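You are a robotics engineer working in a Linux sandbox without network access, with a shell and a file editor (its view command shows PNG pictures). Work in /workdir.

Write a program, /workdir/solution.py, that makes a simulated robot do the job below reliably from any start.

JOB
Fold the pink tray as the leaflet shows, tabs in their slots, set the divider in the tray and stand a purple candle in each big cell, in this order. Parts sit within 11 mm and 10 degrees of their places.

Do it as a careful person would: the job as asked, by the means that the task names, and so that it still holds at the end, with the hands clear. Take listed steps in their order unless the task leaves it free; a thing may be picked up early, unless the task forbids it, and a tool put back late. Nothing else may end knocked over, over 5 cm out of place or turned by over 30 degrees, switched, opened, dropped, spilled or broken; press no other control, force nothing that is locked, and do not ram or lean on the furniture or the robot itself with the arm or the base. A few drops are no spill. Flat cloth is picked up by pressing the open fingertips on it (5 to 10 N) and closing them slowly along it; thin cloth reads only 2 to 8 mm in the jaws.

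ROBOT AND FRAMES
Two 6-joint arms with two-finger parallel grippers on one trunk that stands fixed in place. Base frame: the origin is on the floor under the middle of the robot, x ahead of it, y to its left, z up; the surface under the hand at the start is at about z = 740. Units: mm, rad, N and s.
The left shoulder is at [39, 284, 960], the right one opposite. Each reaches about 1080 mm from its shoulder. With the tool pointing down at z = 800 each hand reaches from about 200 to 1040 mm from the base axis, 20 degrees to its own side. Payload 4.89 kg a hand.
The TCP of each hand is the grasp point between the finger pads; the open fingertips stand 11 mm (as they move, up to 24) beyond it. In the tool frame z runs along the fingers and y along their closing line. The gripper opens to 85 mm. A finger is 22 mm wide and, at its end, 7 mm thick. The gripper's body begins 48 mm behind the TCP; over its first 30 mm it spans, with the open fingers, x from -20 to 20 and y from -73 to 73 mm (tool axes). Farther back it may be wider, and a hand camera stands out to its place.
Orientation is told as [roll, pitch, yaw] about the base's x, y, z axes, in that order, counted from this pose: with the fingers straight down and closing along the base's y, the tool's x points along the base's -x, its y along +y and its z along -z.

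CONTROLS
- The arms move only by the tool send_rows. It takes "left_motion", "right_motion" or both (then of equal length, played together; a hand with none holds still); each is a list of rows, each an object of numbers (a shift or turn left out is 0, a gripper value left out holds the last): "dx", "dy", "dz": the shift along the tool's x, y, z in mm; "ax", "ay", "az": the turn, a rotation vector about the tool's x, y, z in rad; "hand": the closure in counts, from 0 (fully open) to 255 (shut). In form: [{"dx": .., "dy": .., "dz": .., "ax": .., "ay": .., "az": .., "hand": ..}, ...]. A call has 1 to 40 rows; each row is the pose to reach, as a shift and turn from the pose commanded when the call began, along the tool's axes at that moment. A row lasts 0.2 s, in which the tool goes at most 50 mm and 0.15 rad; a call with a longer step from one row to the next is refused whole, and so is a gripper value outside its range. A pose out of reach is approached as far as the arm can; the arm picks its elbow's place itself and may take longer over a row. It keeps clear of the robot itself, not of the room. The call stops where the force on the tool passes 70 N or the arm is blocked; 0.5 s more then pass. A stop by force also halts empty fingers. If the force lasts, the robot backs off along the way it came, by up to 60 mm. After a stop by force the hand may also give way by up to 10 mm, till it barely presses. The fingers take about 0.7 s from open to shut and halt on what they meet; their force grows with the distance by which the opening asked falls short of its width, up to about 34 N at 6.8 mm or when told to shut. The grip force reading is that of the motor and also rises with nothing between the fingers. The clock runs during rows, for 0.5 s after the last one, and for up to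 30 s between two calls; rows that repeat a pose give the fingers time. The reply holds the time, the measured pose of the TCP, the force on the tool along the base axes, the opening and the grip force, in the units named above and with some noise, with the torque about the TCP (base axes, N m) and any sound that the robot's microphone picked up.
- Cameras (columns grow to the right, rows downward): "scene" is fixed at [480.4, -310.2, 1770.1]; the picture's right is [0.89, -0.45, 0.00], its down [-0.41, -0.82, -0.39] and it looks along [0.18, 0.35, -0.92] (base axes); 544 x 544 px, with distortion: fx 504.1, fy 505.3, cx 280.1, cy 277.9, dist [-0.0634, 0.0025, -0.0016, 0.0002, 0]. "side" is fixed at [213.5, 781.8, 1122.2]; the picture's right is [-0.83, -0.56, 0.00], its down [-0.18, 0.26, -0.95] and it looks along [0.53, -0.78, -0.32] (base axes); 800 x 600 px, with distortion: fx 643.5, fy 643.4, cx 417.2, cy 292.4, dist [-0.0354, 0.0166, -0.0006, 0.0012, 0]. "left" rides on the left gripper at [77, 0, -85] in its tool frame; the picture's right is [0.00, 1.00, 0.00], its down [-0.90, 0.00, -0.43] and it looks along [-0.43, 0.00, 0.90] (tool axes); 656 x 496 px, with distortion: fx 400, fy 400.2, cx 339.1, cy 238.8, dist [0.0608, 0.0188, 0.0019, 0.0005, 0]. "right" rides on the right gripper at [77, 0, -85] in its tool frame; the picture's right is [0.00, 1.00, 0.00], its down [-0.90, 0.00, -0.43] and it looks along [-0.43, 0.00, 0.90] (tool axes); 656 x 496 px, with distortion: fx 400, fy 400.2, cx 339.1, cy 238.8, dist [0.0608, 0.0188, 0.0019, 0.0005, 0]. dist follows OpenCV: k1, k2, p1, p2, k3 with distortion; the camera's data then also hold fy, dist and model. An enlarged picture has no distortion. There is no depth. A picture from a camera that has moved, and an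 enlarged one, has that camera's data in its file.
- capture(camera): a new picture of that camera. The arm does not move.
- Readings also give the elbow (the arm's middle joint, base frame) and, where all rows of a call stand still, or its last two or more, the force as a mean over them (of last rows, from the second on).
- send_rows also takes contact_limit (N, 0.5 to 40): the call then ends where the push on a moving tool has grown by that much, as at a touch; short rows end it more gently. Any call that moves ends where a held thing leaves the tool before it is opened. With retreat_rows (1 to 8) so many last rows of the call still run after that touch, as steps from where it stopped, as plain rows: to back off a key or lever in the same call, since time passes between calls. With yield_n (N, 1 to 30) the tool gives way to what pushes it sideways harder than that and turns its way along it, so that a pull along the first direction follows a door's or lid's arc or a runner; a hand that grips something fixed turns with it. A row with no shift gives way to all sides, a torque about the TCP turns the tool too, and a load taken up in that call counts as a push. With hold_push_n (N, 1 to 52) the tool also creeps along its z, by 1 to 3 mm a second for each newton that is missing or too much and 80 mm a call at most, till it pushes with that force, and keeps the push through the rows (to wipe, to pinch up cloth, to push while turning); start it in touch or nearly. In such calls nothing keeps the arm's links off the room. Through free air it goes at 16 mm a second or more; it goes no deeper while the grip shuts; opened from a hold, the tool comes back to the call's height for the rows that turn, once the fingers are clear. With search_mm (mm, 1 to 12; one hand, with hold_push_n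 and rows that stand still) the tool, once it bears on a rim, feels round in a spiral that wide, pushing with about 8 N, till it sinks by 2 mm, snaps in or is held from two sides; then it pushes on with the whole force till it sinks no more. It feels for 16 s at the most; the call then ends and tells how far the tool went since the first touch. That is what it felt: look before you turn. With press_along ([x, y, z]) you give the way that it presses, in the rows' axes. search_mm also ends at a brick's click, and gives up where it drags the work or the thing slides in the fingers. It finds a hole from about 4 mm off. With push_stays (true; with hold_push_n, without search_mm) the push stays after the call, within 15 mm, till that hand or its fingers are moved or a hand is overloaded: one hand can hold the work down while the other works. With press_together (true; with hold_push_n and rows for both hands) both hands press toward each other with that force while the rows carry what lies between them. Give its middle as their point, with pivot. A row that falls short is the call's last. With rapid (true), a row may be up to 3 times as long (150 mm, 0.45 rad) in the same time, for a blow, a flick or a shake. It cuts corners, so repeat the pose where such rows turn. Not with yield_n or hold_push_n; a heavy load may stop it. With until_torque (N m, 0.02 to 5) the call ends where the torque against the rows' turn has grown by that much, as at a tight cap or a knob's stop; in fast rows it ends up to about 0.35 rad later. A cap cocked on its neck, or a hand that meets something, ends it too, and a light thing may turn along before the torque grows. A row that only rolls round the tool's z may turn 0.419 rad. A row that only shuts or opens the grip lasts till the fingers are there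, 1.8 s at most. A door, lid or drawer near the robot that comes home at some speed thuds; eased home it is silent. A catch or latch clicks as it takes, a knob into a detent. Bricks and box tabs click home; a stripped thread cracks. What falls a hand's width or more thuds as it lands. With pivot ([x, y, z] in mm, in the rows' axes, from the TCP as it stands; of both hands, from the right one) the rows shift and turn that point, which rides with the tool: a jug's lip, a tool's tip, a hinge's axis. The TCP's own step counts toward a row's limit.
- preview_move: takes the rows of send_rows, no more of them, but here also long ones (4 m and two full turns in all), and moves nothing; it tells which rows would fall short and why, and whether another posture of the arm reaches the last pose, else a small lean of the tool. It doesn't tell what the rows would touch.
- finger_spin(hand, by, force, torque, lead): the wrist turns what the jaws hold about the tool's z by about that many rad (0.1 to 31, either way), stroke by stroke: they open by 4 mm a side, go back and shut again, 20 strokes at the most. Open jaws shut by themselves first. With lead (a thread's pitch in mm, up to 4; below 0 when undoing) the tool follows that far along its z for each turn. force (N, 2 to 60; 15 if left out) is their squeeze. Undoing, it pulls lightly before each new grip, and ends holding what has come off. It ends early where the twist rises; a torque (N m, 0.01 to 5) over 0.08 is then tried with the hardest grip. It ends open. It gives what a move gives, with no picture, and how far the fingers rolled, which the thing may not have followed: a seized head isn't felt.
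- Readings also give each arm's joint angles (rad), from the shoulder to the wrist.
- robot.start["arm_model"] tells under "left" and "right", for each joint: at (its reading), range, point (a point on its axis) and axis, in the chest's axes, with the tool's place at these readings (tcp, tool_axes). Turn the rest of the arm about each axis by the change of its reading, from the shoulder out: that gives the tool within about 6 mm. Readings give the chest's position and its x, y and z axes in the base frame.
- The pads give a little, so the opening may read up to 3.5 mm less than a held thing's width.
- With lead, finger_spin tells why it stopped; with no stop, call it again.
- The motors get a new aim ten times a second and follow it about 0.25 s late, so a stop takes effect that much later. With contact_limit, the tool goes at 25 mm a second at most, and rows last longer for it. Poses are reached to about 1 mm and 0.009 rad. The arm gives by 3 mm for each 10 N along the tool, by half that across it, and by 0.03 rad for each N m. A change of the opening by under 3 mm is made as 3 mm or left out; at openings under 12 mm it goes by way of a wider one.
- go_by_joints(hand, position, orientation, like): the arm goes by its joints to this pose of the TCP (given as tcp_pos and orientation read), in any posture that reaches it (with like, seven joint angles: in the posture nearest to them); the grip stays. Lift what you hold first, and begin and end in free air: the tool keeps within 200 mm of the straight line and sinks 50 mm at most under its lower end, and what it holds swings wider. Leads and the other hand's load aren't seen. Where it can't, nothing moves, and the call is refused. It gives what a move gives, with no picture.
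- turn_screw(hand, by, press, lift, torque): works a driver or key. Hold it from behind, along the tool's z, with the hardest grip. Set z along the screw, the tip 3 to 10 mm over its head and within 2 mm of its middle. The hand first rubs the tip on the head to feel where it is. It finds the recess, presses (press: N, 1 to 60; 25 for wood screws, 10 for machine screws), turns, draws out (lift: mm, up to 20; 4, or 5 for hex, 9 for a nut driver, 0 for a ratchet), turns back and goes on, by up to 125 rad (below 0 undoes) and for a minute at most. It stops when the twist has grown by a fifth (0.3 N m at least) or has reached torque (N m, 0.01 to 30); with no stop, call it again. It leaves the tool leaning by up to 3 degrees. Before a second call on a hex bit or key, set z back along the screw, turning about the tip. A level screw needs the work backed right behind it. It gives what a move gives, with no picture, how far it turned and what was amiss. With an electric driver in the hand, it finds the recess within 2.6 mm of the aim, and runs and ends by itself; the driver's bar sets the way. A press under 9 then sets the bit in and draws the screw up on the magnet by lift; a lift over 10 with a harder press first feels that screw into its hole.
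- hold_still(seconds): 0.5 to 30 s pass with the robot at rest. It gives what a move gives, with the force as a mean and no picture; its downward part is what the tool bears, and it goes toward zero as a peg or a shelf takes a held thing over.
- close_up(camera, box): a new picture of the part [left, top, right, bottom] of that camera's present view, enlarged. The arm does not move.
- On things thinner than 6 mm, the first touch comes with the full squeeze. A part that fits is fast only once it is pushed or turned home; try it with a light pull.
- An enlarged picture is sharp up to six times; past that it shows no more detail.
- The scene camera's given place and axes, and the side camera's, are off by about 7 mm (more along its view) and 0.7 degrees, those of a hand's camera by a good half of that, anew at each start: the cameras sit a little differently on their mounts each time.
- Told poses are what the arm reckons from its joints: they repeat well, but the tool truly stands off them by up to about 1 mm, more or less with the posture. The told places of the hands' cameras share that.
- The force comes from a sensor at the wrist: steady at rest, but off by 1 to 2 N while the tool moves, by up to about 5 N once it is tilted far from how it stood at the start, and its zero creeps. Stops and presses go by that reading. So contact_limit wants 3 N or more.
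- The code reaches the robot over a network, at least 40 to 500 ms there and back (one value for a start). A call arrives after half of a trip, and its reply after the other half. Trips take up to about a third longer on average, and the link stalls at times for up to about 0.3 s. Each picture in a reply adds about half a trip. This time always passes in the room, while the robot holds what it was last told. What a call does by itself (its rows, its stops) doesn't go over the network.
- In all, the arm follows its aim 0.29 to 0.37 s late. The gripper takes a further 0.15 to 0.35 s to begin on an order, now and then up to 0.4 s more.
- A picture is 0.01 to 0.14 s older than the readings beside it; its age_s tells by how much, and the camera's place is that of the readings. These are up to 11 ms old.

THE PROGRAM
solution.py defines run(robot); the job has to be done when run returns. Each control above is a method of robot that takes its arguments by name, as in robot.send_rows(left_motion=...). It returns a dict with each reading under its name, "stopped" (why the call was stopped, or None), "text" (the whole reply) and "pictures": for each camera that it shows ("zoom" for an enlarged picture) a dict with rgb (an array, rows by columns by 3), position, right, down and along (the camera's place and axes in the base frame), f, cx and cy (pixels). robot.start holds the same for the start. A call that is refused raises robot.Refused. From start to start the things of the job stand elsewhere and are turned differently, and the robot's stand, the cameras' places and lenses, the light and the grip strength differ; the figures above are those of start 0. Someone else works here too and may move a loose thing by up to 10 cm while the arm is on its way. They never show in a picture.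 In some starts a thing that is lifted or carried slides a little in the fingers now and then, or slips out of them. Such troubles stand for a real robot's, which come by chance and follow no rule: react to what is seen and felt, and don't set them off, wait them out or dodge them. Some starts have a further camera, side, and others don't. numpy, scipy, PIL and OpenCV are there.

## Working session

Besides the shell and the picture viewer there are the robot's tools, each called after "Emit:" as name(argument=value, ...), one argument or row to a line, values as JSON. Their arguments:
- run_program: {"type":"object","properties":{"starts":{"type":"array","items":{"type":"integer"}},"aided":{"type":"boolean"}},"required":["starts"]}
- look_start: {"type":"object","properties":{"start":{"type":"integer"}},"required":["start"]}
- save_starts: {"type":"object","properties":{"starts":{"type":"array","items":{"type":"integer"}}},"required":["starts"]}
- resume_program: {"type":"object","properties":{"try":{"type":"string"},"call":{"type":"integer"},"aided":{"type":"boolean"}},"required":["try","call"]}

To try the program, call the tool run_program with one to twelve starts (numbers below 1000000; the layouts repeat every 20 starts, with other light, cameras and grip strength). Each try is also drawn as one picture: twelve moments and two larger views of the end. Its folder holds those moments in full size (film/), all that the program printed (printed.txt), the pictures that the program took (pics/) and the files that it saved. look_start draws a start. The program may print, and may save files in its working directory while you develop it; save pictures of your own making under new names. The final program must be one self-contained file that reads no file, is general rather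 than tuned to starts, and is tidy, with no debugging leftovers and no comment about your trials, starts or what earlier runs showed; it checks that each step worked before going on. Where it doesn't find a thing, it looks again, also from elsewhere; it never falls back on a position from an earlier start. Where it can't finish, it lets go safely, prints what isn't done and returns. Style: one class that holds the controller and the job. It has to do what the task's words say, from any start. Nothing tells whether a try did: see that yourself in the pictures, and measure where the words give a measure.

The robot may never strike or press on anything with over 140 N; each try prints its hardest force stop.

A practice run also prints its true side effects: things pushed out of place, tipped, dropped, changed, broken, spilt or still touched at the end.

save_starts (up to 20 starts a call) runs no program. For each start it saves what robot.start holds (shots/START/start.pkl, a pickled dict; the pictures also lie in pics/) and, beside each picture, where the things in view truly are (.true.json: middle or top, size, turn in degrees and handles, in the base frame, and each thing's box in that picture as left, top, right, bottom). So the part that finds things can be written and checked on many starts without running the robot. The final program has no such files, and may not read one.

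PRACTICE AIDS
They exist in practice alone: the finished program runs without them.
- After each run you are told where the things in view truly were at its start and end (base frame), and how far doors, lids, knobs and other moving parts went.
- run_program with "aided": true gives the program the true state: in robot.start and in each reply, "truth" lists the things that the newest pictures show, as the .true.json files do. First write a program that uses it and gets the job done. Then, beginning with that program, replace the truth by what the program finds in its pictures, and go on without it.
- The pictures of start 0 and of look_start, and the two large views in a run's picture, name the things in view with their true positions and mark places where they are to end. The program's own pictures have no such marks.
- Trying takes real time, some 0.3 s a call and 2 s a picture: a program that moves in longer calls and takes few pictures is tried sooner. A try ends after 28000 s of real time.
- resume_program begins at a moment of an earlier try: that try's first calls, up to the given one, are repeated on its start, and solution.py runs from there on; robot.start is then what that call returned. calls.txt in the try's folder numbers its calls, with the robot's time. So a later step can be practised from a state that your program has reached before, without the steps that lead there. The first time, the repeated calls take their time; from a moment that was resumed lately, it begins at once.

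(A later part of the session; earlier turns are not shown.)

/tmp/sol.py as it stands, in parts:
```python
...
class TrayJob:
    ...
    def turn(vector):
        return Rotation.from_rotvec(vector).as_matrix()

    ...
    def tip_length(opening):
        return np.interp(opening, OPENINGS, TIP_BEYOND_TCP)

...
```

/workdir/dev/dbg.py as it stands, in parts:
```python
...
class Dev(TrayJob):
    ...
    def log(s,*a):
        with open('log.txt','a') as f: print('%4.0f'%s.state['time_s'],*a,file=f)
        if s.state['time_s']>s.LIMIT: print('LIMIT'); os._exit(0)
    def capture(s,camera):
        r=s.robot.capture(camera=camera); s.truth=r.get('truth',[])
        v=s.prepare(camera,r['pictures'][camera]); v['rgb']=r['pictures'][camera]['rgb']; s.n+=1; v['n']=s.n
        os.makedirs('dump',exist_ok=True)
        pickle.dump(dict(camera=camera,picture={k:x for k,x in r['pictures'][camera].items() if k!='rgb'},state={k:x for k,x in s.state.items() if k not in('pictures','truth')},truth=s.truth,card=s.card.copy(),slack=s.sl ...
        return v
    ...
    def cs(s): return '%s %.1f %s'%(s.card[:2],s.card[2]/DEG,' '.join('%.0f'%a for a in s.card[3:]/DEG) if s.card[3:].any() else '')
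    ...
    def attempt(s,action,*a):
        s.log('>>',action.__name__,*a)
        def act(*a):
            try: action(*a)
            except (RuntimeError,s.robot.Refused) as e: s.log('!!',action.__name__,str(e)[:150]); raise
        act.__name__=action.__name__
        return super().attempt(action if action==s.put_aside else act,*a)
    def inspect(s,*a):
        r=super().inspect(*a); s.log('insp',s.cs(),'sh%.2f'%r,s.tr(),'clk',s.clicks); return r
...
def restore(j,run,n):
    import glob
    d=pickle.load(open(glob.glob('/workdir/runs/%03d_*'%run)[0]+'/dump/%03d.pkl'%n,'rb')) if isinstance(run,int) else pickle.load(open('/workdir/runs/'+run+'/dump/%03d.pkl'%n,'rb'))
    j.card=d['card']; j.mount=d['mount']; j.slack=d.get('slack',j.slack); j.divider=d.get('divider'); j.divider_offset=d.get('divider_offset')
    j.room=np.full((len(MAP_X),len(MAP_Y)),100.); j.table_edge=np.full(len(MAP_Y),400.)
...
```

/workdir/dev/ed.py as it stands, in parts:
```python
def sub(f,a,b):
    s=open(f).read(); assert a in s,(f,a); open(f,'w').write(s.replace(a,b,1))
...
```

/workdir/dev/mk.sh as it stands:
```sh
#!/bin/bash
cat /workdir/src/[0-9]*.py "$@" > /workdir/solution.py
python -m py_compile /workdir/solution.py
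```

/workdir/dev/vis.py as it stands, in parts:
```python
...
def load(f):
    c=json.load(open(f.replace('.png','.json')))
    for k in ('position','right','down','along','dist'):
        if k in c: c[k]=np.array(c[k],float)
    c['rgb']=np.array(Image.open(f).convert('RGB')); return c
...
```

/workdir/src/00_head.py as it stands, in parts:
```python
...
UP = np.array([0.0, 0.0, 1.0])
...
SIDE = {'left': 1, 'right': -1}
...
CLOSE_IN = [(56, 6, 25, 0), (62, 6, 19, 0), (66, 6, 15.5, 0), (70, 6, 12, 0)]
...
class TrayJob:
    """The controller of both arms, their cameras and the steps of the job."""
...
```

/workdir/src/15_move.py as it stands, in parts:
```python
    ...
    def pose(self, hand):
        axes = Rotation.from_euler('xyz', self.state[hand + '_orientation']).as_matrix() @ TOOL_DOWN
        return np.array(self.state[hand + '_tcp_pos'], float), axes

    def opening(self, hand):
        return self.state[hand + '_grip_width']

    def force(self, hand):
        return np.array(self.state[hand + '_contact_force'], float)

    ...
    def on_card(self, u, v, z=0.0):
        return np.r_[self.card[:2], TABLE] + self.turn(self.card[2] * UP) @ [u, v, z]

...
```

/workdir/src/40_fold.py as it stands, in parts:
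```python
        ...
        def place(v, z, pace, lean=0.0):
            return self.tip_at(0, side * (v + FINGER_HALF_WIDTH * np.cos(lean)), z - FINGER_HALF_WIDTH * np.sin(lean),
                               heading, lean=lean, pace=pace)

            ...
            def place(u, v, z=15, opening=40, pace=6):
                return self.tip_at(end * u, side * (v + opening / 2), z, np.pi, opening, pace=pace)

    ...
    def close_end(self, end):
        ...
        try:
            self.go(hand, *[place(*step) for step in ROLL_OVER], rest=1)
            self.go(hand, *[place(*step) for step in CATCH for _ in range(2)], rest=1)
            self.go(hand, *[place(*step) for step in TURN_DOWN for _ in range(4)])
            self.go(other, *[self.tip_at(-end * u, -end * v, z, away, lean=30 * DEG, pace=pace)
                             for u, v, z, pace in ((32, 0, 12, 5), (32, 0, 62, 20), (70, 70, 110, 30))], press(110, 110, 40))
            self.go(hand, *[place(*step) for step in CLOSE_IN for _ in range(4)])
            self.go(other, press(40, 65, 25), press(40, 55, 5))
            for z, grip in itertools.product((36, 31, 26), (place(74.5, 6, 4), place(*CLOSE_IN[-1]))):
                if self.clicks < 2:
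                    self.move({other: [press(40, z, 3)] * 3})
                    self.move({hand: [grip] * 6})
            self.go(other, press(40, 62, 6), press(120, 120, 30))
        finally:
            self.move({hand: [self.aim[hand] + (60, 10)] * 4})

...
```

View /tmp/v.png

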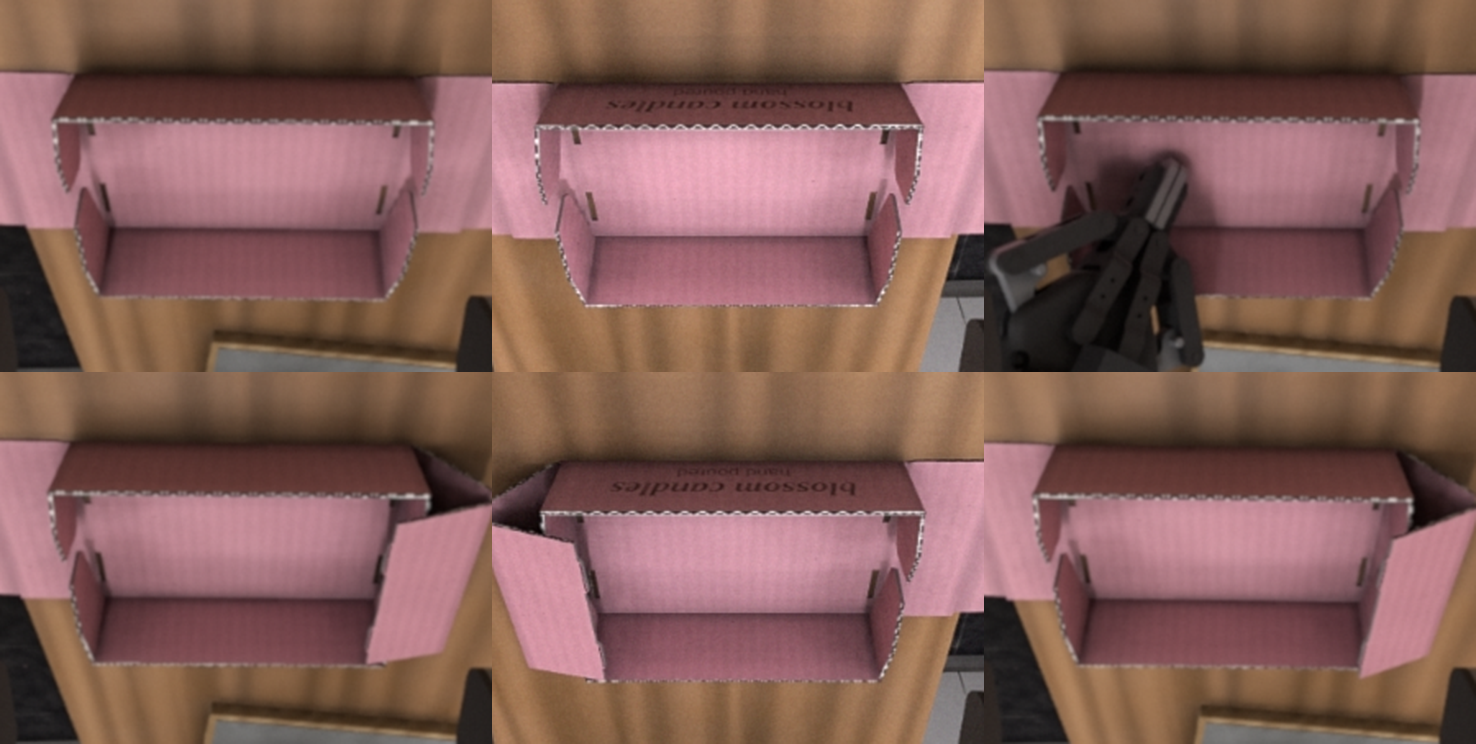

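```bash
cd /workdir; awk '$2>372 && $2<485' runs/048_start18/calls.txt | tr '\n' ';'; echo; python - <<'E'
import pickle,glob
for r in ('048_start18','048_start13'):
  for f in sorted(glob.glob('/workdir/runs/%s/dump/*.pkl'%r)):
    d=pickle.load(open(f,'rb'))
    if 370<d['state']['time_s']<530: print(r,f[-7:],d['state']['time_s'],d['camera'],d['card'][:3])
E
cat dev/ed.py; ls /tmp/*.py; git -C /workdir status 2>&1 | head -2; grep -n -A45 'def close_end' runs/041_start0/solution.py | tail -28
```

```text
156 372.1 s send_rows;157 374.2 s send_rows;158 379.0 s send_rows;159 379.2 s capture;160 379.6 s capture;161 383.1 s send_rows;162 386.2 s send_rows;163 388.6 s send_rows;164 388.8 s capture;165 393.6 s send_rows;166 395.5 s send_rows;167 397.6 s send_rows;168 399.1 s send_rows;169 401.4 s send_rows;170 404.9 s send_rows;171 407.4 s send_rows;172 411.4 s send_rows;173 418.7 s send_rows;174 426.0 s send_rows;175 430.5 s send_rows;176 435.7 s send_rows;177 440.6 s send_rows;178 443.6 s send_rows;179 446.5 s send_rows;180 447.8 s send_rows;181 449.1 s send_rows;182 451.5 s send_rows;183 453.0 s send_rows;184 455.1 s send_rows;185 456.8 s send_rows;186 459.2 s send_rows;187 460.7 s send_rows;188 463.7 s send_rows;189 465.4 s send_rows;190 467.9 s send_rows;191 470.0 s send_rows;192 472.1 s send_rows;193 475.2 s send_rows;194 477.5 s send_rows;195 479.5 s send_rows;196 481.4 s send_rows;197 481.6 s capture;198 481.9 s capture;
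048_start18 033.pkl 379.0 left [ 5.77166474e+02  2.36919292e+02 -4.34339638e-02]
048_start18 034.pkl 379.0 right [ 5.77166474e+02  2.36919292e+02 -4.34339638e-02]
048_start18 035.pkl 388.6 left [ 5.78170770e+02  2.37093248e+02 -4.05485185e-02]
048_start18 036.pkl 481.4 left [ 5.77519354e+02  2.36705801e+02 -4.10493051e-02]
048_start18 037.pkl 481.4 right [ 5.77519354e+02  2.36705801e+02 -4.10493051e-02]
048_start18 038.pkl 490.9 left [ 5.77045546e+02  2.38997710e+02 -4.44028456e-02]
048_start13 035.pkl 431.7 left [ 5.77247214e+02  1.75389225e+02 -5.10367546e-02]
048_start13 036.pkl 431.7 right [ 5.77247214e+02  1.75389225e+02 -5.10367546e-02]
048_start13 037.pkl 440.8 right [5.76222647e+02 1.69951116e+02 1.92501287e-02]
048_start13 038.pkl 524.9 left [5.78248045e+02 1.70638118e+02 3.22932273e-02]
048_start13 039.pkl 524.9 right [5.78248045e+02 1.70638118e+02 3.22932273e-02]
def sub(f,a,b):
    s=open(f).read(); assert a in s,(f,a); open(f,'w').write(s.replace(a,b,1))
def between(f,a,b,new):
    s=open(f).read(); i=s.index(a); k=s.index(b,i) if b else len(s); open(f,'w').write(s[:i]+new+s[k:])
/tmp/a.py
/tmp/c.py
/tmp/e.py
/tmp/sol.py
/tmp/x.py
bash: line 176: git: command not found
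896-            return self.tip_at(end * (u + FINGER_HALF_WIDTH), 0, z, np.pi, pace=pace)
897-
898-        raised = max(self.card[END_AT[end]] + 2 * self.card[ROLL_AT[end]], 0)
899-        if raised < 17 * DEG:
900-            self.carry_edge(hand, side_on, edge, end * self.toward(self.card[2]), raised, 78 * DEG, overhangs=end < 0)
901-            self.go(hand, side_on(160, 52, 40), side_on(190, 45, 40), place(190, 45, 40), place(190, 4, 40))
902-        else:
903-            self.go(hand, place(190, 120, 40), place(190, 4, 30))
904-        try:
905-            self.go(hand, *[place(u, z, 5, opening) for u, z, opening in ROLL_OVER], rest=1)
906-            self.go(hand, *[place(u, z, 5, opening) for u, z, opening in TURN_DOWN for _ in range(4)])
907-            self.go(hand, place(74.5, 6, 5, 4), rest=5)
908-            if self.clicks < 2:
909-                self.go(hand, place(70, 6, 5, 12), rest=5)
910-                self.rise(other, 110)
911-                self.go(other, press(110, 110, 40), press(40, 65, 25), press(40, 55, 5))
912-                for z, (u, opening) in itertools.product((36, 31, 26), ((74.5, 4), (70, 12))):
913-                    if self.clicks < 2:
914-                        self.go(other, press(40, z, 3), rest=2)
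915-                        self.go(hand, place(u, 6, 5, opening), rest=5)
916-                self.go(other, press(40, 62, 6), press(120, 120, 30))
917-        finally:
918-            self.move({hand: [self.aim[hand] + (60, 10)] * 4})
919-
920-    def fold_tray(self):
921-        """Goes through the leaflet's steps. Each is checked in new pictures and repeated if need be."""
922-        walls, ears = [(a,) for a in (83, 70, 60, 50, 40, 30, 20, 10, 0)], [(a,) for a in (87, 45, 20, 0)]
923-        open_ends = list(itertools.product((0, 20, 40, 60, 75), (0, 15, 30, 50, 70)))
```

```bash
cd /workdir; cat > /tmp/t.py <<'E'
class T(Dev):
    SPY=False
    def move(s,paths,**o):
        r=super().move(paths,**o)
        if s.SPY:
            tr={}
            for c in ('left','right'):
                for t in s.robot.capture(camera=c).get('truth',[]): tr[t['name']]=t
            s.truth=list(tr.values())
            T=s.turn(s.card[2]*UP); out=[]
            for h in SIDE:
                p,R=s.pose(h)
                out.append('%s%s F%s w%.1f'%(h[0].upper() if h in paths else h[0],(p+R[:,2]*s.tip_length(s.opening(h))-s.on_card(0,0))@T,s.force(h)@T,s.opening(h)))
            s.log(*out,'clk',s.clicks,s.tr())
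        return r
    def carry_edge(s,*a,**k):
        TrayJob.carry_edge(s,*a,**k); s.SPY=True
E
cat > /tmp/x.py <<'E'
def run(robot):
    j=T(robot); restore(j,'048_start18',35)
    j.attempt(j.close_end,1); j.SPY=False; j.inspect()
E
dev/mk.sh dev/dbg.py /tmp/t.py /tmp/x.py
```

```text
(no output)
```

Emit:
resume_program(
  try="048_start18",
  call=160,
  aided=true,
)

```text
start 18: the program ran to its end; ended at 472 s after 58 calls; force stops 0; side effects: none; picture: runs/049_start18/film.png
truly, at the start (base frame, mm): pink tray middle [614.0, 328.0, 741.0], turned -41.0 degrees; card divider middle [563.0, -42.0, 762.0], turned -146.0 degrees; blossom candle middle [780.0, 43.0, 766.0], turned 90.0 degrees; blossom candle middle [728.0, -94.0, 773.0], turned 74.0 degrees; blossom candle middle [713.0, -153.0, 773.0], turned 91.0 degrees; pink tray left front ear middle [482.0, 339.0, 741.0], turned to -0.0 degrees (shut 90.0, open 0.0); pink tray left outer wall middle [531.0, 400.0, 741.0], turned to 0.0 degrees (shut 90.0, open 0.0); pink tray front wall middle [562.0, 268.0, 741.0], turned to -0.0 degrees (shut 90.0, open 0.0); pink tray left wall top middle [512.0, 416.0, 741.0], turned to -0.0 degrees (shut 90.0, open 0.0); pink tray left inner wall middle [493.0, 433.0, 741.0], turned to -0.0 degrees (shut 90.0, open 0.0); pink tray left back ear middle [584.0, 457.0, 741.0], turned to 0.0 degrees (shut 90.0, open 0.0); pink tray back wall middle [666.0, 388.0, 741.0], turned to -0.0 degrees (shut 90.0, open 0.0); pink tray right front ear middle [644.0, 198.0, 741.0], turned to -0.0 degrees (shut 90.0, open 0.0); pink tray right outer wall middle [697.0, 256.0, 741.0], turned to 0.0 degrees (shut 90.0, open 0.0); pink tray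 right wall top middle [716.0, 239.0, 741.0], turned to -0.0 degrees (shut 90.0, open 0.0); pink tray right back ear middle [746.0, 316.0, 741.0], turned to -0.0 degrees (shut 90.0, open 0.0)
truly, at the end (base frame, mm): pink tray middle [579.0, 234.0, 741.0], turned 1.0 degrees; card divider middle [563.0, -42.0, 762.0], turned -146.0 degrees; blossom candle middle [780.0, 43.0, 766.0], turned 90.0 degrees; blossom candle middle [728.0, -94.0, 773.0], turned 74.0 degrees; blossom candle middle [713.0, -153.0, 773.0], turned 91.0 degrees; pink tray front wall middle [580.0, 177.0, 765.0], turned to 86.9 degrees (shut 90.0, open 0.0); pink tray back wall middle [578.0, 291.0, 765.0], turned to 87.0 degrees (shut 90.0, open 0.0); pink tray left front ear middle [494.0, 199.0, 764.0], turned to 84.6 degrees (shut 90.0, open 0.0); pink tray right back ear middle [662.0, 269.0, 764.0], turned to 89.5 degrees (shut 90.0, open 0.0); pink tray right wall top middle [663.0, 236.0, 788.0], turned to 97.2 degrees (shut 90.0, open 0.0); pink tray right front ear middle [663.0, 203.0, 764.0], turned to 89.5 degrees (shut 90.0, open 0.0); pink tray left back ear middle [492.0, 265.0, 764.0], turned to 84.2 degrees (shut 90.0, open 0.0); pink tray right inner wall middle [660.0, 236.0, 764.0], turned to 83.3 degrees (shut 90.0, open 0.0); pink tray right outer wall middle [665.0, 236.0, 765.0], turned to 89.4 degrees (shut 90.0, open 0.0); candle board middle [640.0, -46.0, 746.0], turned -100.0 degrees; pink tray left outer wall middle [469.0, 231.0, 741.0], turned to -0.1 degrees (shut 90.0, open 0.0)
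truly, parts that move: pink tray left front ear turns from 90 (shut) to 0 (open) degrees: -0 at the start, -1.1 to 154 on the way, 84.6 at the end; pink tray left outer wall turns from 90 (shut) to 0 (open) degrees: 0 at the start, -0.1 to 0.4 on the way, -0.1 at the end; pink tray front wall turns from 90 (shut) to 0 (open) degrees: -0 at the start, -0 to 137.6 on the way, 86.9 at the end; pink tray left wall top turns from 90 (shut) to 0 (open) degrees: -0 at the start, -0 to -0 on the way, -0 at the end; pink tray left inner wall turns from 90 (shut) to 0 (open) degrees: -0 at the start, -0 to -0 on the way, -0 at the end; pink tray left back ear turns from 90 (shut) to 0 (open) degrees: 0 at the start, -4.8 to 153.8 on the way, 84.2 at the end; pink tray back wall turns from 90 (shut) to 0 (open) degrees: -0 at the start, -0 to 139.7 on the way, 87 at the end; pink tray right front ear turns from 90 (shut) to 0 (open) degrees: -0 at the start, -1.1 to 152.4 on the way, 89.5 at the end
```

```bash
cd /workdir; d=$(ls -d runs/* | tail -1); echo $d; cat $d/log.txt | sed 's/  */ /g; s/\[ /[/g' | cut -c1-260
```

```text
runs/049_start18
 380 >> close_end 1
 410 L[196.8 0.1 4.7] F[-0.1 0.2 0.2] w0.0 r[-31.9 1.5 6.1] F[-3.2 -1.7 22.8] w0.0 clk 0 @577,239,741/-2 bw=80 fw=78 lbe=84 lfe=85 rbe=82 rfe=81 riw=31
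 418 L[79. -0. 55.3] F[0.6 0.7 2.1] w0.0 r[-31.8 1.8 6.1] F[-2.7 -0.9 22.7] w0.0 clk 0 @577,239,741/-2 bw=79 fw=78 lbe=84 lfe=85 rbe=88 rfe=88 riw=76 row=84 rwt=10
 426 L[75. -0.1 42.7] F[0.8 -0.1 0.8] w30.7 r[-31.5 1.9 6.2] F[-2.3 -0.6 22.8] w0.0 clk 0 @577,239,741/-2 bw=79 fw=78 lbe=84 lfe=85 rbe=91 rfe=91 riw=90 row=91 rwt=9
 432 L[71.3 0.1 6.6] F[-2.6 -0. 0.9] w31.7 r[-31.4 1.9 6.2] F[-1.9 -0.3 22.7] w0.0 clk 0 @577,239,741/-2 bw=80 fw=79 lbe=84 lfe=85 rbe=90 rfe=90 riw=122 row=90 rwt=20
 437 l[72.7 -0.1 5.5] F[-0.2 -0.4 0.3] w31.7 R[83.3 -101. 116.7] F[-1.1 -0.9 1.6] w0.0 clk 0 @579,239,741/-2 bw=80 fw=79 lbe=84 lfe=85 rbe=90 rfe=90 riw=123 row=90 rwt=18
 442 L[83.1 0.3 5.6] F[-0.1 -0.2 0.1] w13.6 r[83.3 -101.2 117. ] F[-1.3 -1.2 1.2] w0.0 clk 0 @581,239,746/-2 bw=81 fw=81 lbe=84 lfe=85 rbe=90 rfe=90 riw=126 row=90 rwt=44
 445 l[83.1 0.2 5.7] F[0.1 -0.2 0.3] w12.8 R[82.6 -31.1 62.1] F[-1.3 -1.3 1.8] w0.0 clk 0 @581,239,743/-2 bw=82 fw=82 lbe=84 lfe=85 rbe=90 rfe=90 riw=126 row=90 rwt=45
 449 L[83. 0.5 4.7] F[0.1 -0.3 -1.7] w12.5 r[83.8 -30.5 57.5] F[-1.5 -1.4 4.2] w0.0 clk 0 @580,240,743/-2 bw=82 fw=82 lbe=84 lfe=85 rbe=90 rfe=90 riw=124 row=90 rwt=48
 451 l[83.4 0.5 5.4] F[2.7 0.1 -1.2] w12.5 R[84.1 -30.1 55.5] F[-4.8 0.3 26.7] w0.0 clk 0 @580,238,744/-1 bw=83 fw=83 lbe=84 lfe=85 rbe=90 rfe=90 riw=108 row=90 rwt=66
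 454 L[84.3 0.3 5.8] F[6.2 1.7 0.1] w7.7 r[82.8 -30.3 54.2] F[-7.8 -0.8 24.6] w0.0 clk 0 @578,235,742/0 bw=84 fw=84 lbe=84 lfe=85 rbe=89 rfe=89 riw=96 row=90 rwt=84
 456 l[84. 0.2 5.8] F[5.5 1.3 0.1] w8.0 R[82.5 -30.5 53.4] F[-7.9 -0.9 23.6] w0.0 clk 2 @578,235,743/1 bw=86 fw=86 lbe=84 lfe=85 rbe=90 rfe=90 riw=92 row=90 rwt=89
 460 L[83. 0.1 6.1] F[1.8 -0.1 0.7] w12.5 r[83.9 -30.3 52.6] F[-4. 0. 21.8] w0.0 clk 2 @578,234,745/1 bw=87 fw=87 lbe=84 lfe=85 rbe=90 rfe=90 riw=83 row=90 rwt=97
 463 l[82.8 0. 5.6] F[-0.2 -0.3 0.3] w12.0 R[83.7 -111.4 126.5] F[-1.1 -0.9 1.3] w0.0 clk 2 @579,234,741/1 bw=87 fw=87 lbe=84 lfe=85 rbe=90 rfe=90 riw=83 row=89 rwt=97
 467 L[82.8 0.1 10.8] F[-0.2 -0.3 0.2] w59.5 r[83.7 -111. 126.6] F[-1.2 -0.7 1.5] w0.0 clk 2 @579,234,741/1 bw=87 fw=87 lbe=84 lfe=85 rbe=90 rfe=90 riw=83 row=89 rwt=97
 471 card lr [579.9 232.7] 1.2 89 89 79 84 83 80 0 0 0 0 sh0.54 @579,234,741/1 bw=87 fw=87 lbe=84 lfe=85 rbe=90 rfe=90 riw=83 row=89 rwt=97
 471 card lr [579.5 232.7] 1.2 89 89 78 85 83 81 0 0 0 0 sh0.55 @579,234,741/1 bw=87 fw=87 lbe=84 lfe=85 rbe=90 rfe=90 riw=83 row=89 rwt=97
 471 insp [579.5 232.7] 1.2 89 89 78 85 83 81 0 0 0 0 sh0.55 @579,234,741/1 bw=87 fw=87 lbe=84 lfe=85 rbe=90 rfe=90 riw=83 row=89 rwt=97 clk 2
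```

```bash
cd /workdir; cat > /tmp/t.py <<'E'
class T(Dev):
    SPY=False; CAP=True
    def move(s,paths,**o):
        r=super().move(paths,**o)
        if s.SPY:
            tr={}
            for c in ('left','right')*s.CAP:
                for t in s.robot.capture(camera=c).get('truth',[]): tr[t['name']]=t
            s.truth=list(tr.values())
            T=s.turn(s.card[2]*UP); out=[]
            for h in SIDE:
                p,R=s.pose(h)
                out.append('%s%s F%s w%.1f'%(h[0].upper() if h in paths else h[0],(p+R[:,2]*s.tip_length(s.opening(h))-s.on_card(0,0))@T,s.force(h)@T,s.opening(h)))
            s.log(*out,'clk',s.clicks,' '.join(w for w in s.tr().split() if w[0]=='@' or w[:3] in ('riw','row','rwt','liw','low','lwt')))
        return r
    def carry_edge(s,*a,**k):
        TrayJob.carry_edge(s,*a,**k); s.SPY=True; s.log(s.cs())
E
cat > /tmp/x.py <<'E'
def run(robot):
    j=T(robot); restore(j,'048_start18',35); j.CAP=False
    j.attempt(j.close_end,1); j.SPY=False; j.inspect()
E
dev/mk.sh dev/dbg.py /tmp/t.py /tmp/x.py
cat > dev/l.sh <<'E'
#!/bin/bash
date; d=$(ls -d /workdir/runs/* | tail -1); echo $d; cat $d/log.txt | sed 's/  */ /g; s/\[ /[/g' | cut -c1-230
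E
chmod +x dev/l.sh
```

```text
(no output)
```

Emit:
resume_program(
  try="048_start18",
  call=160,
  aided=true,
)

```text
start 18: the program ran to its end; ended at 467 s after 31 calls; force stops 0; side effects: none; picture: runs/050_start18/film.png
truly, at the start (base frame, mm): pink tray middle [614.0, 328.0, 741.0], turned -41.0 degrees; card divider middle [563.0, -42.0, 762.0], turned -146.0 degrees; blossom candle middle [780.0, 43.0, 766.0], turned 90.0 degrees; blossom candle middle [728.0, -94.0, 773.0], turned 74.0 degrees; blossom candle middle [713.0, -153.0, 773.0], turned 91.0 degrees; pink tray left front ear middle [482.0, 339.0, 741.0], turned to -0.0 degrees (shut 90.0, open 0.0); pink tray left outer wall middle [531.0, 400.0, 741.0], turned to 0.0 degrees (shut 90.0, open 0.0); pink tray front wall middle [562.0, 268.0, 741.0], turned to -0.0 degrees (shut 90.0, open 0.0); pink tray left wall top middle [512.0, 416.0, 741.0], turned to -0.0 degrees (shut 90.0, open 0.0); pink tray left inner wall middle [493.0, 433.0, 741.0], turned to -0.0 degrees (shut 90.0, open 0.0); pink tray left back ear middle [584.0, 457.0, 741.0], turned to 0.0 degrees (shut 90.0, open 0.0); pink tray back wall middle [666.0, 388.0, 741.0], turned to -0.0 degrees (shut 90.0, open 0.0); pink tray right front ear middle [644.0, 198.0, 741.0], turned to -0.0 degrees (shut 90.0, open 0.0); pink tray right outer wall middle [697.0, 256.0, 741.0], turned to 0.0 degrees (shut 90.0, open 0.0); pink tray right wall top middle [716.0, 239.0, 741.0], turned to -0.0 degrees (shut 90.0, open 0.0); pink tray right back ear middle [746.0, 316.0, 741.0], turned to -0.0 degrees (shut 90.0, open 0.0)
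truly, at the end (base frame, mm): pink tray middle [580.0, 235.0, 741.0], turned 0.0 degrees; card divider middle [563.0, -42.0, 762.0], turned -146.0 degrees; blossom candle middle [780.0, 43.0, 766.0], turned 90.0 degrees; blossom candle middle [728.0, -94.0, 773.0], turned 74.0 degrees; blossom candle middle [713.0, -153.0, 773.0], turned 91.0 degrees; pink tray front wall middle [580.0, 178.0, 765.0], turned to 86.9 degrees (shut 90.0, open 0.0); pink tray back wall middle [579.0, 292.0, 765.0], turned to 86.9 degrees (shut 90.0, open 0.0); pink tray left front ear middle [494.0, 201.0, 764.0], turned to 84.6 degrees (shut 90.0, open 0.0); pink tray right back ear middle [663.0, 268.0, 764.0], turned to 89.5 degrees (shut 90.0, open 0.0); pink tray right wall top middle [663.0, 235.0, 788.0], turned to 94.9 degrees (shut 90.0, open 0.0); pink tray right front ear middle [663.0, 202.0, 764.0], turned to 89.5 degrees (shut 90.0, open 0.0); pink tray left back ear middle [493.0, 267.0, 764.0], turned to 84.2 degrees (shut 90.0, open 0.0); pink tray right inner wall middle [660.0, 235.0, 765.0], turned to 84.2 degrees (shut 90.0, open 0.0); pink tray right outer wall middle [666.0, 235.0, 765.0], turned to 89.4 degrees (shut 90.0, open 0.0); candle board middle [640.0, -46.0, 746.0], turned -100.0 degrees; pink tray left outer wall middle [470.0, 234.0, 741.0], turned to -0.0 degrees (shut 90.0, open 0.0)
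truly, parts that move: pink tray left front ear turns from 90 (shut) to 0 (open) degrees: -0 at the start, -0 to 84.8 on the way, 84.6 at the end; pink tray left outer wall turns from 90 (shut) to 0 (open) degrees: 0 at the start, 0 to 0.3 on the way, -0 at the end; pink tray front wall turns from 90 (shut) to 0 (open) degrees: -0 at the start, -0 to 86.9 on the way, 86.9 at the end; pink tray left wall top turns from 90 (shut) to 0 (open) degrees: -0 at the start, -0 to -0 on the way, -0 at the end; pink tray left inner wall turns from 90 (shut) to 0 (open) degrees: -0 at the start, -0 to -0 on the way, -0 at the end; pink tray left back ear turns from 90 (shut) to 0 (open) degrees: 0 at the start, 0 to 84.4 on the way, 84.2 at the end; pink tray back wall turns from 90 (shut) to 0 (open) degrees: -0 at the start, -0 to 86.9 on the way, 86.9 at the end; pink tray right front ear turns from 90 (shut) to 0 (open) degrees: -0 at the start, -0 to 90.3 on the way, 89.5 at the end
```

```bash
cd /workdir; dev/l.sh
```

```text
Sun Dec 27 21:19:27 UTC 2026
/workdir/runs/050_start18
 380 >> close_end 1
 407 [577.3 236.7] -2.3 83 81 80 84 82 82 0 0 0 0
 411 L[196.8 -0.1 5.4] F[0.5 -0.4 0.4] w0.0 r[-31.9 1.4 6.1] F[-3.8 -1.3 22.7] w0.0 clk 0 
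 419 L[79. -0.3 55.5] F[0.7 -1.4 2. ] w0.0 r[-31.8 1.5 6.1] F[-3.1 -0.6 22.5] w0.0 clk 0 
 427 L[75. 0. 43.7] F[0.6 -1.2 0.8] w30.7 r[-31.5 1.5 6.2] F[-2.8 -0.2 22.5] w0.0 clk 0 
 431 L[71.1 -0.1 6.5] F[-2.7 -1.2 1.1] w31.2 r[-31.4 1.6 6.2] F[-2.2 -0.7 22.7] w0.0 clk 0 
 436 l[72. 0.5 5.9] F[0. -0.2 0.1] w31.7 R[83. -100.9 117.2] F[-0.9 -0.9 1.8] w0.0 clk 0 
 441 L[83.1 0.2 5.7] F[-0.4 0.1 0.2] w13.1 r[83.3 -101.1 117. ] F[-1.1 -0.8 1.5] w0.0 clk 0 
 445 l[83.4 0.1 5.7] F[0.1 -0.1 0.2] w10.4 R[82.9 -30.9 61.6] F[-0.4 -1. 2.1] w0.0 clk 0 
 449 L[83.2 0. 6.3] F[0.5 -0.4 1. ] w12.0 r[83.8 -30.2 56.9] F[-2.4 -1.3 3.9] w0.0 clk 0 
 450 l[83.6 0.1 6.2] F[3. -0.4 -0.4] w12.5 R[83.4 -30.3 54.5] F[-4.3 0.2 25.5] w0.0 clk 0 
 452 L[85.6 0.2 6.1] F[5.9 0.3 0.2] w7.2 r[82.8 -30.3 54.1] F[-6.8 -0.8 24.7] w0.0 clk 0 
 454 l[85.4 0.1 6. ] F[5.7 0.2 0.4] w7.2 R[82.6 -30.3 53.1] F[-6.9 -0.8 24.2] w0.0 clk 2 
 457 L[83.5 -0.2 6.1] F[2.6 0.6 -0.7] w12.8 r[83.5 -30.4 52.6] F[-4. -0.5 22.8] w0.0 clk 2 
 460 l[83.7 -0.3 5.6] F[-0.1 -0.5 0.1] w12.0 R[83.3 -111.3 125.7] F[-1.2 -1.1 1.1] w0.0 clk 2 
 462 L[83.7 -0.4 10.8] F[0.1 -0.4 0.1] w59.5 r[83.5 -111.2 125.9] F[-1.1 -1.2 1.1] w0.0 clk 2 
 466 card lr [580.5 233.4] 0.1 89 90 79 84 82 80 0 0 0 0 sh0.49 @580,235,741/0 bw=87 fw=87 lbe=84 lfe=85 rbe=90 rfe=90 riw=84 row=89 rwt=95
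 466 card lr [580.7 233.7] 0.4 89 89 78 84 83 80 0 0 0 0 sh0.52 @580,235,741/0 bw=87 fw=87 lbe=84 lfe=85 rbe=90 rfe=90 riw=84 row=89 rwt=95
 466 insp [580.7 233.7] 0.4 89 89 78 84 83 80 0 0 0 0 sh0.52 @580,235,741/0 bw=87 fw=87 lbe=84 lfe=85 rbe=90 rfe=90 riw=84 row=89 rwt=95 clk 2
```

```bash
cd /workdir; cat >> /tmp/t.py <<'E'
    def hold(s,*a,**k):
        super().hold(*a,**k); s.SPY=True; s.log(s.cs())
E
cat > /tmp/x.py <<'E'
def run(robot):
    j=T(robot); restore(j,'048_start18',38)
    j.attempt(j.close_end,1); j.SPY=False; j.inspect()
E
dev/mk.sh dev/dbg.py /tmp/t.py /tmp/x.py
```

```text
(no output)
```

Emit:
resume_program(
  try="048_start18",
  call=198,
  aided=true,
)

```text
start 18: the program ran to its end; ended at 578 s after 75 calls; force stops 0; side effects: none; picture: runs/051_start18/film.png
truly, at the start (base frame, mm): pink tray middle [614.0, 328.0, 741.0], turned -41.0 degrees; card divider middle [563.0, -42.0, 762.0], turned -146.0 degrees; blossom candle middle [780.0, 43.0, 766.0], turned 90.0 degrees; blossom candle middle [728.0, -94.0, 773.0], turned 74.0 degrees; blossom candle middle [713.0, -153.0, 773.0], turned 91.0 degrees; pink tray left front ear middle [482.0, 339.0, 741.0], turned to -0.0 degrees (shut 90.0, open 0.0); pink tray left outer wall middle [531.0, 400.0, 741.0], turned to 0.0 degrees (shut 90.0, open 0.0); pink tray front wall middle [562.0, 268.0, 741.0], turned to -0.0 degrees (shut 90.0, open 0.0); pink tray left wall top middle [512.0, 416.0, 741.0], turned to -0.0 degrees (shut 90.0, open 0.0); pink tray left inner wall middle [493.0, 433.0, 741.0], turned to -0.0 degrees (shut 90.0, open 0.0); pink tray left back ear middle [584.0, 457.0, 741.0], turned to 0.0 degrees (shut 90.0, open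 0.0); pink tray back wall middle [666.0, 388.0, 741.0], turned to -0.0 degrees (shut 90.0, open 0.0); pink tray right front ear middle [644.0, 198.0, 741.0], turned to -0.0 degrees (shut 90.0, open 0.0); pink tray right outer wall middle [697.0, 256.0, 741.0], turned to 0.0 degrees (shut 90.0, open 0.0); pink tray right wall top middle [716.0, 239.0, 741.0], turned to -0.0 degrees (shut 90.0, open 0.0); pink tray right back ear middle [746.0, 316.0, 741.0], turned to -0.0 degrees (shut 90.0, open 0.0)
truly, at the end (base frame, mm): pink tray middle [575.0, 240.0, 741.0], turned -3.0 degrees; card divider middle [563.0, -42.0, 762.0], turned -146.0 degrees; blossom candle middle [780.0, 43.0, 766.0], turned 90.0 degrees; blossom candle middle [728.0, -94.0, 773.0], turned 74.0 degrees; blossom candle middle [713.0, -153.0, 773.0], turned 91.0 degrees; pink tray back wall middle [578.0, 299.0, 764.0], turned to 83.4 degrees (shut 90.0, open 0.0); pink tray front wall middle [572.0, 181.0, 764.0], turned to 82.1 degrees (shut 90.0, open 0.0); pink tray right back ear middle [663.0, 270.0, 766.0], turned to 82.4 degrees (shut 90.0, open 0.0); pink tray right front ear middle [660.0, 200.0, 766.0], turned to 81.4 degrees (shut 90.0, open 0.0); pink tray left front ear middle [487.0, 209.0, 766.0], turned to 84.3 degrees (shut 90.0, open 0.0); pink tray left back ear middle [490.0, 279.0, 766.0], turned to 83.9 degrees (shut 90.0, open 0.0); pink tray right inner wall middle [667.0, 235.0, 788.0], turned to 75.1 degrees (shut 90.0, open 0.0); pink tray right wall top middle [689.0, 234.0, 781.0], turned to 39.3 degrees (shut 90.0, open 0.0); pink tray right outer wall middle [675.0, 235.0, 760.0], turned to 51.9 degrees (shut 90.0, open 0.0); candle board middle [640.0,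 -46.0, 746.0], turned -100.0 degrees; pink tray left outer wall middle [465.0, 245.0, 741.0], turned to 0.1 degrees (shut 90.0, open 0.0)
truly, parts that move: pink tray left front ear turns from 90 (shut) to 0 (open) degrees: -0 at the start, -0 to 84.8 on the way, 84.3 at the end; pink tray left outer wall turns from 90 (shut) to 0 (open) degrees: 0 at the start, 0 to 0.3 on the way, 0.1 at the end; pink tray front wall turns from 90 (shut) to 0 (open) degrees: -0 at the start, -0 to 84 on the way, 82.1 at the end; pink tray left wall top turns from 90 (shut) to 0 (open) degrees: -0 at the start, -0.1 to -0 on the way, -0.1 at the end; pink tray left inner wall turns from 90 (shut) to 0 (open) degrees: -0 at the start, -0 to -0 on the way, -0 at the end; pink tray left back ear turns from 90 (shut) to 0 (open) degrees: 0 at the start, 0 to 84.4 on the way, 83.9 at the end; pink tray back wall turns from 90 (shut) to 0 (open) degrees: -0 at the start, -0 to 84.3 on the way, 83.4 at the end; pink tray right front ear turns from 90 (shut) to 0 (open) degrees: -0 at the start, -0 to 90.6 on the way, 81.4 at the end
```

```bash
cd /workdir; dev/l.sh
```

```text
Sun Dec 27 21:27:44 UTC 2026
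/workdir/runs/051_start18
 482 >> close_end 1
 490 [576.2 239.1] -3.0 86 85 42 85 33 82 52 0 56 0
 494 L[196.8 -0. 3.8] F[-0.4 -0.6 0.3] w0.0 r[-31.2 1. 6. ] F[-1.7 -3.6 21.5] w0.0 clk 0 @577,241,741/-2 riw=73 row=52 rwt=41
 502 L[79.6 0.1 53.4] F[0.1 -0.1 -0.2] w0.0 r[-31.1 1.2 6.1] F[-1.4 -2.5 21.1] w0.0 clk 0 @577,241,741/-3 riw=73 row=52 rwt=41
 510 L[77.4 -0.1 48.3] F[4.5 0.1 8.1] w46.1 r[-31.1 1.4 6.1] F[-1.2 -2. 20.9] w0.0 clk 0 @577,241,741/-3 riw=108 row=74 rwt=-15
 517 l[71.4 0. 5.9] F[0.8 -0.1 -0.8] w32.8 R[-30.9 1.2 6.1] F[-3.4 0.8 23. ] w0.0 clk 0 @577,241,741/-3 riw=121 row=89 rwt=19
 519 L[71.4 0. 5.9] F[0.8 -0.1 -0.7] w32.8 r[-30.9 1.2 6.1] F[-3.2 0.6 22.8] w0.0 clk 0 @577,241,741/-3 riw=121 row=89 rwt=19
 524 l[71.5 0.2 5.8] F[0. -0.4 -0.1] w32.0 R[83.5 -101.3 116.7] F[-1.7 -1.5 1.4] w0.0 clk 0 @576,241,741/-3 riw=120 row=88 rwt=22
 529 L[83. 0.1 5.2] F[-0.2 -0.1 -0.1] w12.8 r[83.4 -101.3 116.7] F[-1.7 -1.6 1.7] w0.0 clk 0 @579,241,743/-3 riw=128 row=90 rwt=43
 532 l[83. -0. 5.3] F[0.1 -0.4 0.2] w12.5 R[83.6 -30.9 61.9] F[-1.1 -1.6 1.9] w0.0 clk 0 @579,241,743/-3 riw=128 row=90 rwt=43
 535 l[83.2 0.2 5.4] F[3. -0. -1.8] w12.5 R[83.9 -29.4 55.1] F[-5.1 0.4 24.7] w0.0 clk 0 @578,241,742/-2 riw=94 row=89 rwt=79
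 538 L[84.4 0.2 5.8] F[5.1 -0.2 0. ] w8.3 r[83.3 -29.4 55.3] F[-6.9 -0.3 25.3] w0.0 clk 0 @578,241,741/-2 riw=103 row=90 rwt=75
 540 l[84.3 0.2 5.8] F[5.4 -0.2 0.1] w8.3 R[83.3 -29.4 55.3] F[-7.1 -0.6 25.5] w0.0 clk 0 @578,241,741/-2 riw=103 row=90 rwt=75
 544 L[83.4 -0.1 6.1] F[3.1 -1. -0.9] w12.5 r[84.3 -29.6 55.3] F[-4. 0.3 24.8] w0.0 clk 0 @578,240,743/-2 riw=103 row=89 rwt=75
 546 l[83.4 -0.1 6.1] F[3.5 -0.4 -1.2] w12.5 R[84.7 -29.7 55.3] F[-4.9 -1.6 33.9] w0.0 clk 0 @578,240,743/-2 riw=102 row=89 rwt=75
 549 L[84.1 0.2 6.4] F[6. -0.3 0.4] w8.8 r[83.5 -29.7 55.3] F[-8.5 -2.6 34.6] w0.0 clk 0 @578,240,741/-2 riw=103 row=90 rwt=75
 551 l[84.1 0.2 6.4] F[5.9 -0.3 0.4] w8.8 R[83.5 -29.7 55.3] F[-8.7 -2.7 34.3] w0.0 clk 0 @578,240,741/-2 riw=103 row=90 rwt=75
 555 L[83.3 0.2 6.3] F[2.5 -0.5 -1.5] w12.5 r[84.8 -29.6 55.4] F[-4.8 -1.3 33.8] w0.0 clk 0 @578,240,744/-2 riw=103 row=90 rwt=75
 557 l[83.4 0.2 6.5] F[3.6 -0. -0.1] w12.8 R[85.3 -29.6 55.3] F[-5.6 -2.4 42.3] w0.0 clk 0 @578,240,744/-2 riw=103 row=90 rwt=75
 561 L[84.4 0.4 6.4] F[5.2 -0. 0.3] w8.8 r[84.1 -29.7 55.2] F[-9.7 -3. 42.9] w0.0 clk 0 @578,240,742/-2 riw=103 row=90 rwt=75
 563 l[84.4 0.4 6.4] F[5.2 0.2 0.1] w8.8 R[84.1 -29.7 55.2] F[-9.3 -3.2 43. ] w0.0 clk 0 @578,240,742/-2 riw=103 row=90 rwt=75
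 566 L[83.6 -0.1 6. ] F[3.7 2. 0. ] w12.8 r[85.3 -29.7 55.3] F[-5.8 -2.3 42.9] w0.0 clk 0 @578,240,744/-2 riw=103 row=90 rwt=75
 570 l[83.1 -0.1 5.7] F[0.4 -0.1 0.3] w12.0 R[83.2 -111.9 125.8] F[-0.9 -0.9 1.4] w0.0 clk 0 @579,240,741/-3 riw=106 row=89 rwt=66
 573 L[83.1 -0.1 11. ] F[-0.1 -0.3 0.1] w59.5 r[83.5 -111.5 126.8] F[-0.9 -0.8 1.5] w0.0 clk 0 @576,240,741/-3 riw=75 row=54 rwt=39
 577 insp [574.9 238.8] -3.0 86 85 44 85 42 82 52 0 56 0 sh0.80 @575,240,741/-3 bw=83 fw=82 lbe=84 lfe=84 rbe=82 rfe=81 riw=75 row=52 rwt=39 clk 0
```

```bash
cd /workdir; python - <<'E'
import sys; sys.path.insert(0,'dev')
from ed import *
sub('src/40_fold.py',"""            for z, grip in itertools.product((36, 31, 26), (place(74.5, 6, 4), place(*CLOSE_IN[-1]))):
""","""            # The tabs slide over the floor to their slots only while the press is light.
            for z, grip in zip((36, 45, 33, 45, 30, 46, 27), itertools.cycle((place(*CLOSE_IN[-1]), place(74.5, 6, 4)))):
""")
E
dev/mk.sh dev/dbg.py /tmp/t.py /tmp/x.py
```

```text
(no output)
```

Emit:
resume_program(
  try="048_start18",
  call=198,
  aided=true,
)

```text
start 18: the program ran to its end; ended at 562 s after 57 calls; force stops 0; side effects: none; picture: runs/052_start18/film.png
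truly, at the start (base frame, mm): pink tray middle [614.0, 328.0, 741.0], turned -41.0 degrees; card divider middle [563.0, -42.0, 762.0], turned -146.0 degrees; blossom candle middle [780.0, 43.0, 766.0], turned 90.0 degrees; blossom candle middle [728.0, -94.0, 773.0], turned 74.0 degrees; blossom candle middle [713.0, -153.0, 773.0], turned 91.0 degrees; pink tray left front ear middle [482.0, 339.0, 741.0], turned to -0.0 degrees (shut 90.0, open 0.0); pink tray left outer wall middle [531.0, 400.0, 741.0], turned to 0.0 degrees (shut 90.0, open 0.0); pink tray front wall middle [562.0, 268.0, 741.0], turned to -0.0 degrees (shut 90.0, open 0.0); pink tray left wall top middle [512.0, 416.0, 741.0], turned to -0.0 degrees (shut 90.0, open 0.0); pink tray left inner wall middle [493.0, 433.0, 741.0], turned to -0.0 degrees (shut 90.0, open 0.0); pink tray left back ear middle [584.0, 457.0, 741.0], turned to 0.0 degrees (shut 90.0, open 0.0); pink tray back wall middle [666.0, 388.0, 741.0], turned to -0.0 degrees (shut 90.0, open 0.0); pink tray right front ear middle [644.0, 198.0, 741.0], turned to -0.0 degrees (shut 90.0, open 0.0); pink tray right outer wall middle [697.0, 256.0, 741.0], turned to 0.0 degrees (shut 90.0, open 0.0); pink tray right wall top middle [716.0, 239.0, 741.0], turned to -0.0 degrees (shut 90.0, open 0.0); pink tray right back ear middle [746.0, 316.0, 741.0], turned to -0.0 degrees (shut 90.0, open 0.0)
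truly, at the end (base frame, mm): pink tray middle [578.0, 235.0, 741.0], turned 1.0 degrees; card divider middle [563.0, -42.0, 762.0], turned -146.0 degrees; blossom candle middle [780.0, 43.0, 766.0], turned 90.0 degrees; blossom candle middle [728.0, -94.0, 773.0], turned 74.0 degrees; blossom candle middle [713.0, -153.0, 773.0], turned 91.0 degrees; pink tray front wall middle [579.0, 177.0, 765.0], turned to 86.6 degrees (shut 90.0, open 0.0); pink tray back wall middle [576.0, 292.0, 765.0], turned to 87.0 degrees (shut 90.0, open 0.0); pink tray left front ear middle [493.0, 200.0, 764.0], turned to 84.3 degrees (shut 90.0, open 0.0); pink tray right back ear middle [661.0, 269.0, 764.0], turned to 89.5 degrees (shut 90.0, open 0.0); pink tray right wall top middle [661.0, 236.0, 788.0], turned to 97.2 degrees (shut 90.0, open 0.0); pink tray right front ear middle [662.0, 203.0, 764.0], turned to 89.5 degrees (shut 90.0, open 0.0); pink tray left back ear middle [491.0, 266.0, 764.0], turned to 83.8 degrees (shut 90.0, open 0.0); pink tray right inner wall middle [659.0, 236.0, 764.0], turned to 83.3 degrees (shut 90.0, open 0.0); pink tray right outer wall middle [664.0, 236.0, 765.0], turned to 89.4 degrees (shut 90.0, open 0.0); candle board middle [640.0, -46.0, 746.0], turned -100.0 degrees; pink tray left outer wall middle [468.0, 232.0, 741.0], turned to 0.0 degrees (shut 90.0, open 0.0)
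truly, parts that move: pink tray left front ear turns from 90 (shut) to 0 (open) degrees: -0 at the start, -0 to 84.6 on the way, 84.3 at the end; pink tray left outer wall turns from 90 (shut) to 0 (open) degrees: 0 at the start, -0.2 to 0.2 on the way, 0 at the end; pink tray front wall turns from 90 (shut) to 0 (open) degrees: -0 at the start, -0 to 86.6 on the way, 86.6 at the end; pink tray left wall top turns from 90 (shut) to 0 (open) degrees: -0 at the start, -0 to -0 on the way, -0 at the end; pink tray left inner wall turns from 90 (shut) to 0 (open) degrees: -0 at the start, -0 to -0 on the way, -0 at the end; pink tray left back ear turns from 90 (shut) to 0 (open) degrees: 0 at the start, 0 to 84.1 on the way, 83.8 at the end; pink tray back wall turns from 90 (shut) to 0 (open) degrees: -0 at the start, -0 to 87 on the way, 87 at the end; pink tray right front ear turns from 90 (shut) to 0 (open) degrees: -0 at the start, -0 to 89.8 on the way, 89.5 at the end
```

```bash
cd /workdir; dev/l.sh
```

```text
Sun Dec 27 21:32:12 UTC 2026
/workdir/runs/052_start18
 482 >> close_end 1
 490 [576.3 238.8] -3.0 86 85 42 85 33 82 52 0 56 0
 494 L[196.6 0.3 3.6] F[-0.5 -0.5 0.2] w0.0 r[-31.6 0.2 6.1] F[-2.4 -2.9 22.6] w0.0 clk 0 @577,241,741/-2 riw=73 row=52 rwt=41
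 502 L[78.6 -0.7 53.9] F[0. -0.2 0.1] w0.0 r[-31.5 0.4 6.1] F[-2.3 -2.3 22.6] w0.0 clk 0 @577,241,741/-3 riw=73 row=52 rwt=41
 510 L[77.8 0.2 48. ] F[4.5 -0.2 7.6] w45.6 r[-31.4 0.5 6. ] F[-2. -1.9 22.7] w0.0 clk 0 @577,241,741/-3 riw=109 row=73 rwt=-14
 516 L[70.7 -0.2 5.9] F[-2.6 -1.4 -0.5] w37.6 r[-31.2 0.6 6.1] F[-1.3 -1.5 22.5] w0.0 clk 0 @578,241,741/-3 riw=126 row=87 rwt=3
 521 l[71.9 0.4 6. ] F[0.2 -0.1 0. ] w34.4 R[83.2 -100.8 117.4] F[-1.3 -1.3 1. ] w0.0 clk 0 @579,242,744/-3 riw=125 row=88 rwt=10
 526 L[82.5 -0.1 5.2] F[-0.3 -0.1 0. ] w12.5 r[83.2 -100.9 117.3] F[-1.4 -0.9 1.7] w0.0 clk 0 @579,241,743/-3 riw=128 row=90 rwt=43
 529 l[82.6 -0.2 5.3] F[-0.2 0.3 0. ] w12.5 R[83. -30.6 62. ] F[-1.3 -2.1 2.2] w0.0 clk 0 @579,241,743/-3 riw=128 row=90 rwt=44
 533 L[82.5 0.4 5.6] F[0.1 -1.4 -0.3] w12.0 r[83.8 -30.1 58.2] F[-1.9 -0.9 3.8] w0.0 clk 0 @579,243,744/-3 riw=123 row=90 rwt=49
 535 l[82.5 0.6 3.8] F[2.6 -1.7 -0.2] w13.6 R[84.2 -30.3 55.7] F[-3.7 0.8 26.1] w0.0 clk 0 @578,242,745/-2 riw=96 row=89 rwt=76
 538 L[82.4 0.3 3.7] F[2.2 -1.7 0. ] w13.6 r[84.3 -30.5 55.6] F[-3.6 0.3 26.3] w0.0 clk 0 @578,241,745/-2 riw=95 row=89 rwt=78
 541 l[82.5 0.2 4.7] F[0.6 -2.8 0.2] w12.8 R[83.5 -31. 56.4] F[-2.4 0.4 11.5] w0.0 clk 0 @579,242,744/-2 riw=102 row=89 rwt=71
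 544 L[84.6 0.2 4.9] F[2.5 -2.2 0.5] w6.7 r[83.2 -31. 57.2] F[-3.5 0. 12.4] w0.0 clk 0 @578,241,745/-2 riw=119 row=90 rwt=61
 547 l[84.6 0.2 4.4] F[4.5 -1.7 -1. ] w6.7 R[83.7 -30.9 56.5] F[-6.4 -0.7 33.3] w0.0 clk 0 @578,241,745/-2 riw=114 row=90 rwt=66
 550 L[82.8 0.1 5.9] F[1.9 -0.2 -0.8] w12.8 r[83. -29.8 52.8] F[-3.9 2.7 25.6] w0.0 clk 2 @577,238,745/0 riw=82 row=90 rwt=98
 554 l[83. -0.1 5.8] F[-0.2 -0.4 0.2] w12.0 R[83.7 -111.9 126.4] F[-1.2 -1. 1.4] w0.0 clk 2 @578,235,741/1 riw=83 row=89 rwt=97
 557 L[82.9 0. 11.1] F[-0.1 -0.4 0.2] w60.0 r[83.8 -111.6 126.5] F[-1. -1.4 1.6] w0.0 clk 2 @578,235,741/1 riw=83 row=89 rwt=97
 561 card lr [565.9 233. ] 1.3 89 90 102 121 52 87 74 0 51 0 sh0.65 @578,235,741/1 bw=87 fw=87 lbe=84 lfe=84 rbe=90 rfe=90 riw=83 row=89 rwt=97
 561 insp [575.2 233.5] 1.6 89 89 102 121 53 86 87 0 46 0 sh0.72 @578,235,741/1 bw=87 fw=87 lbe=84 lfe=84 rbe=90 rfe=90 riw=83 row=89 rwt=97 clk 2
```

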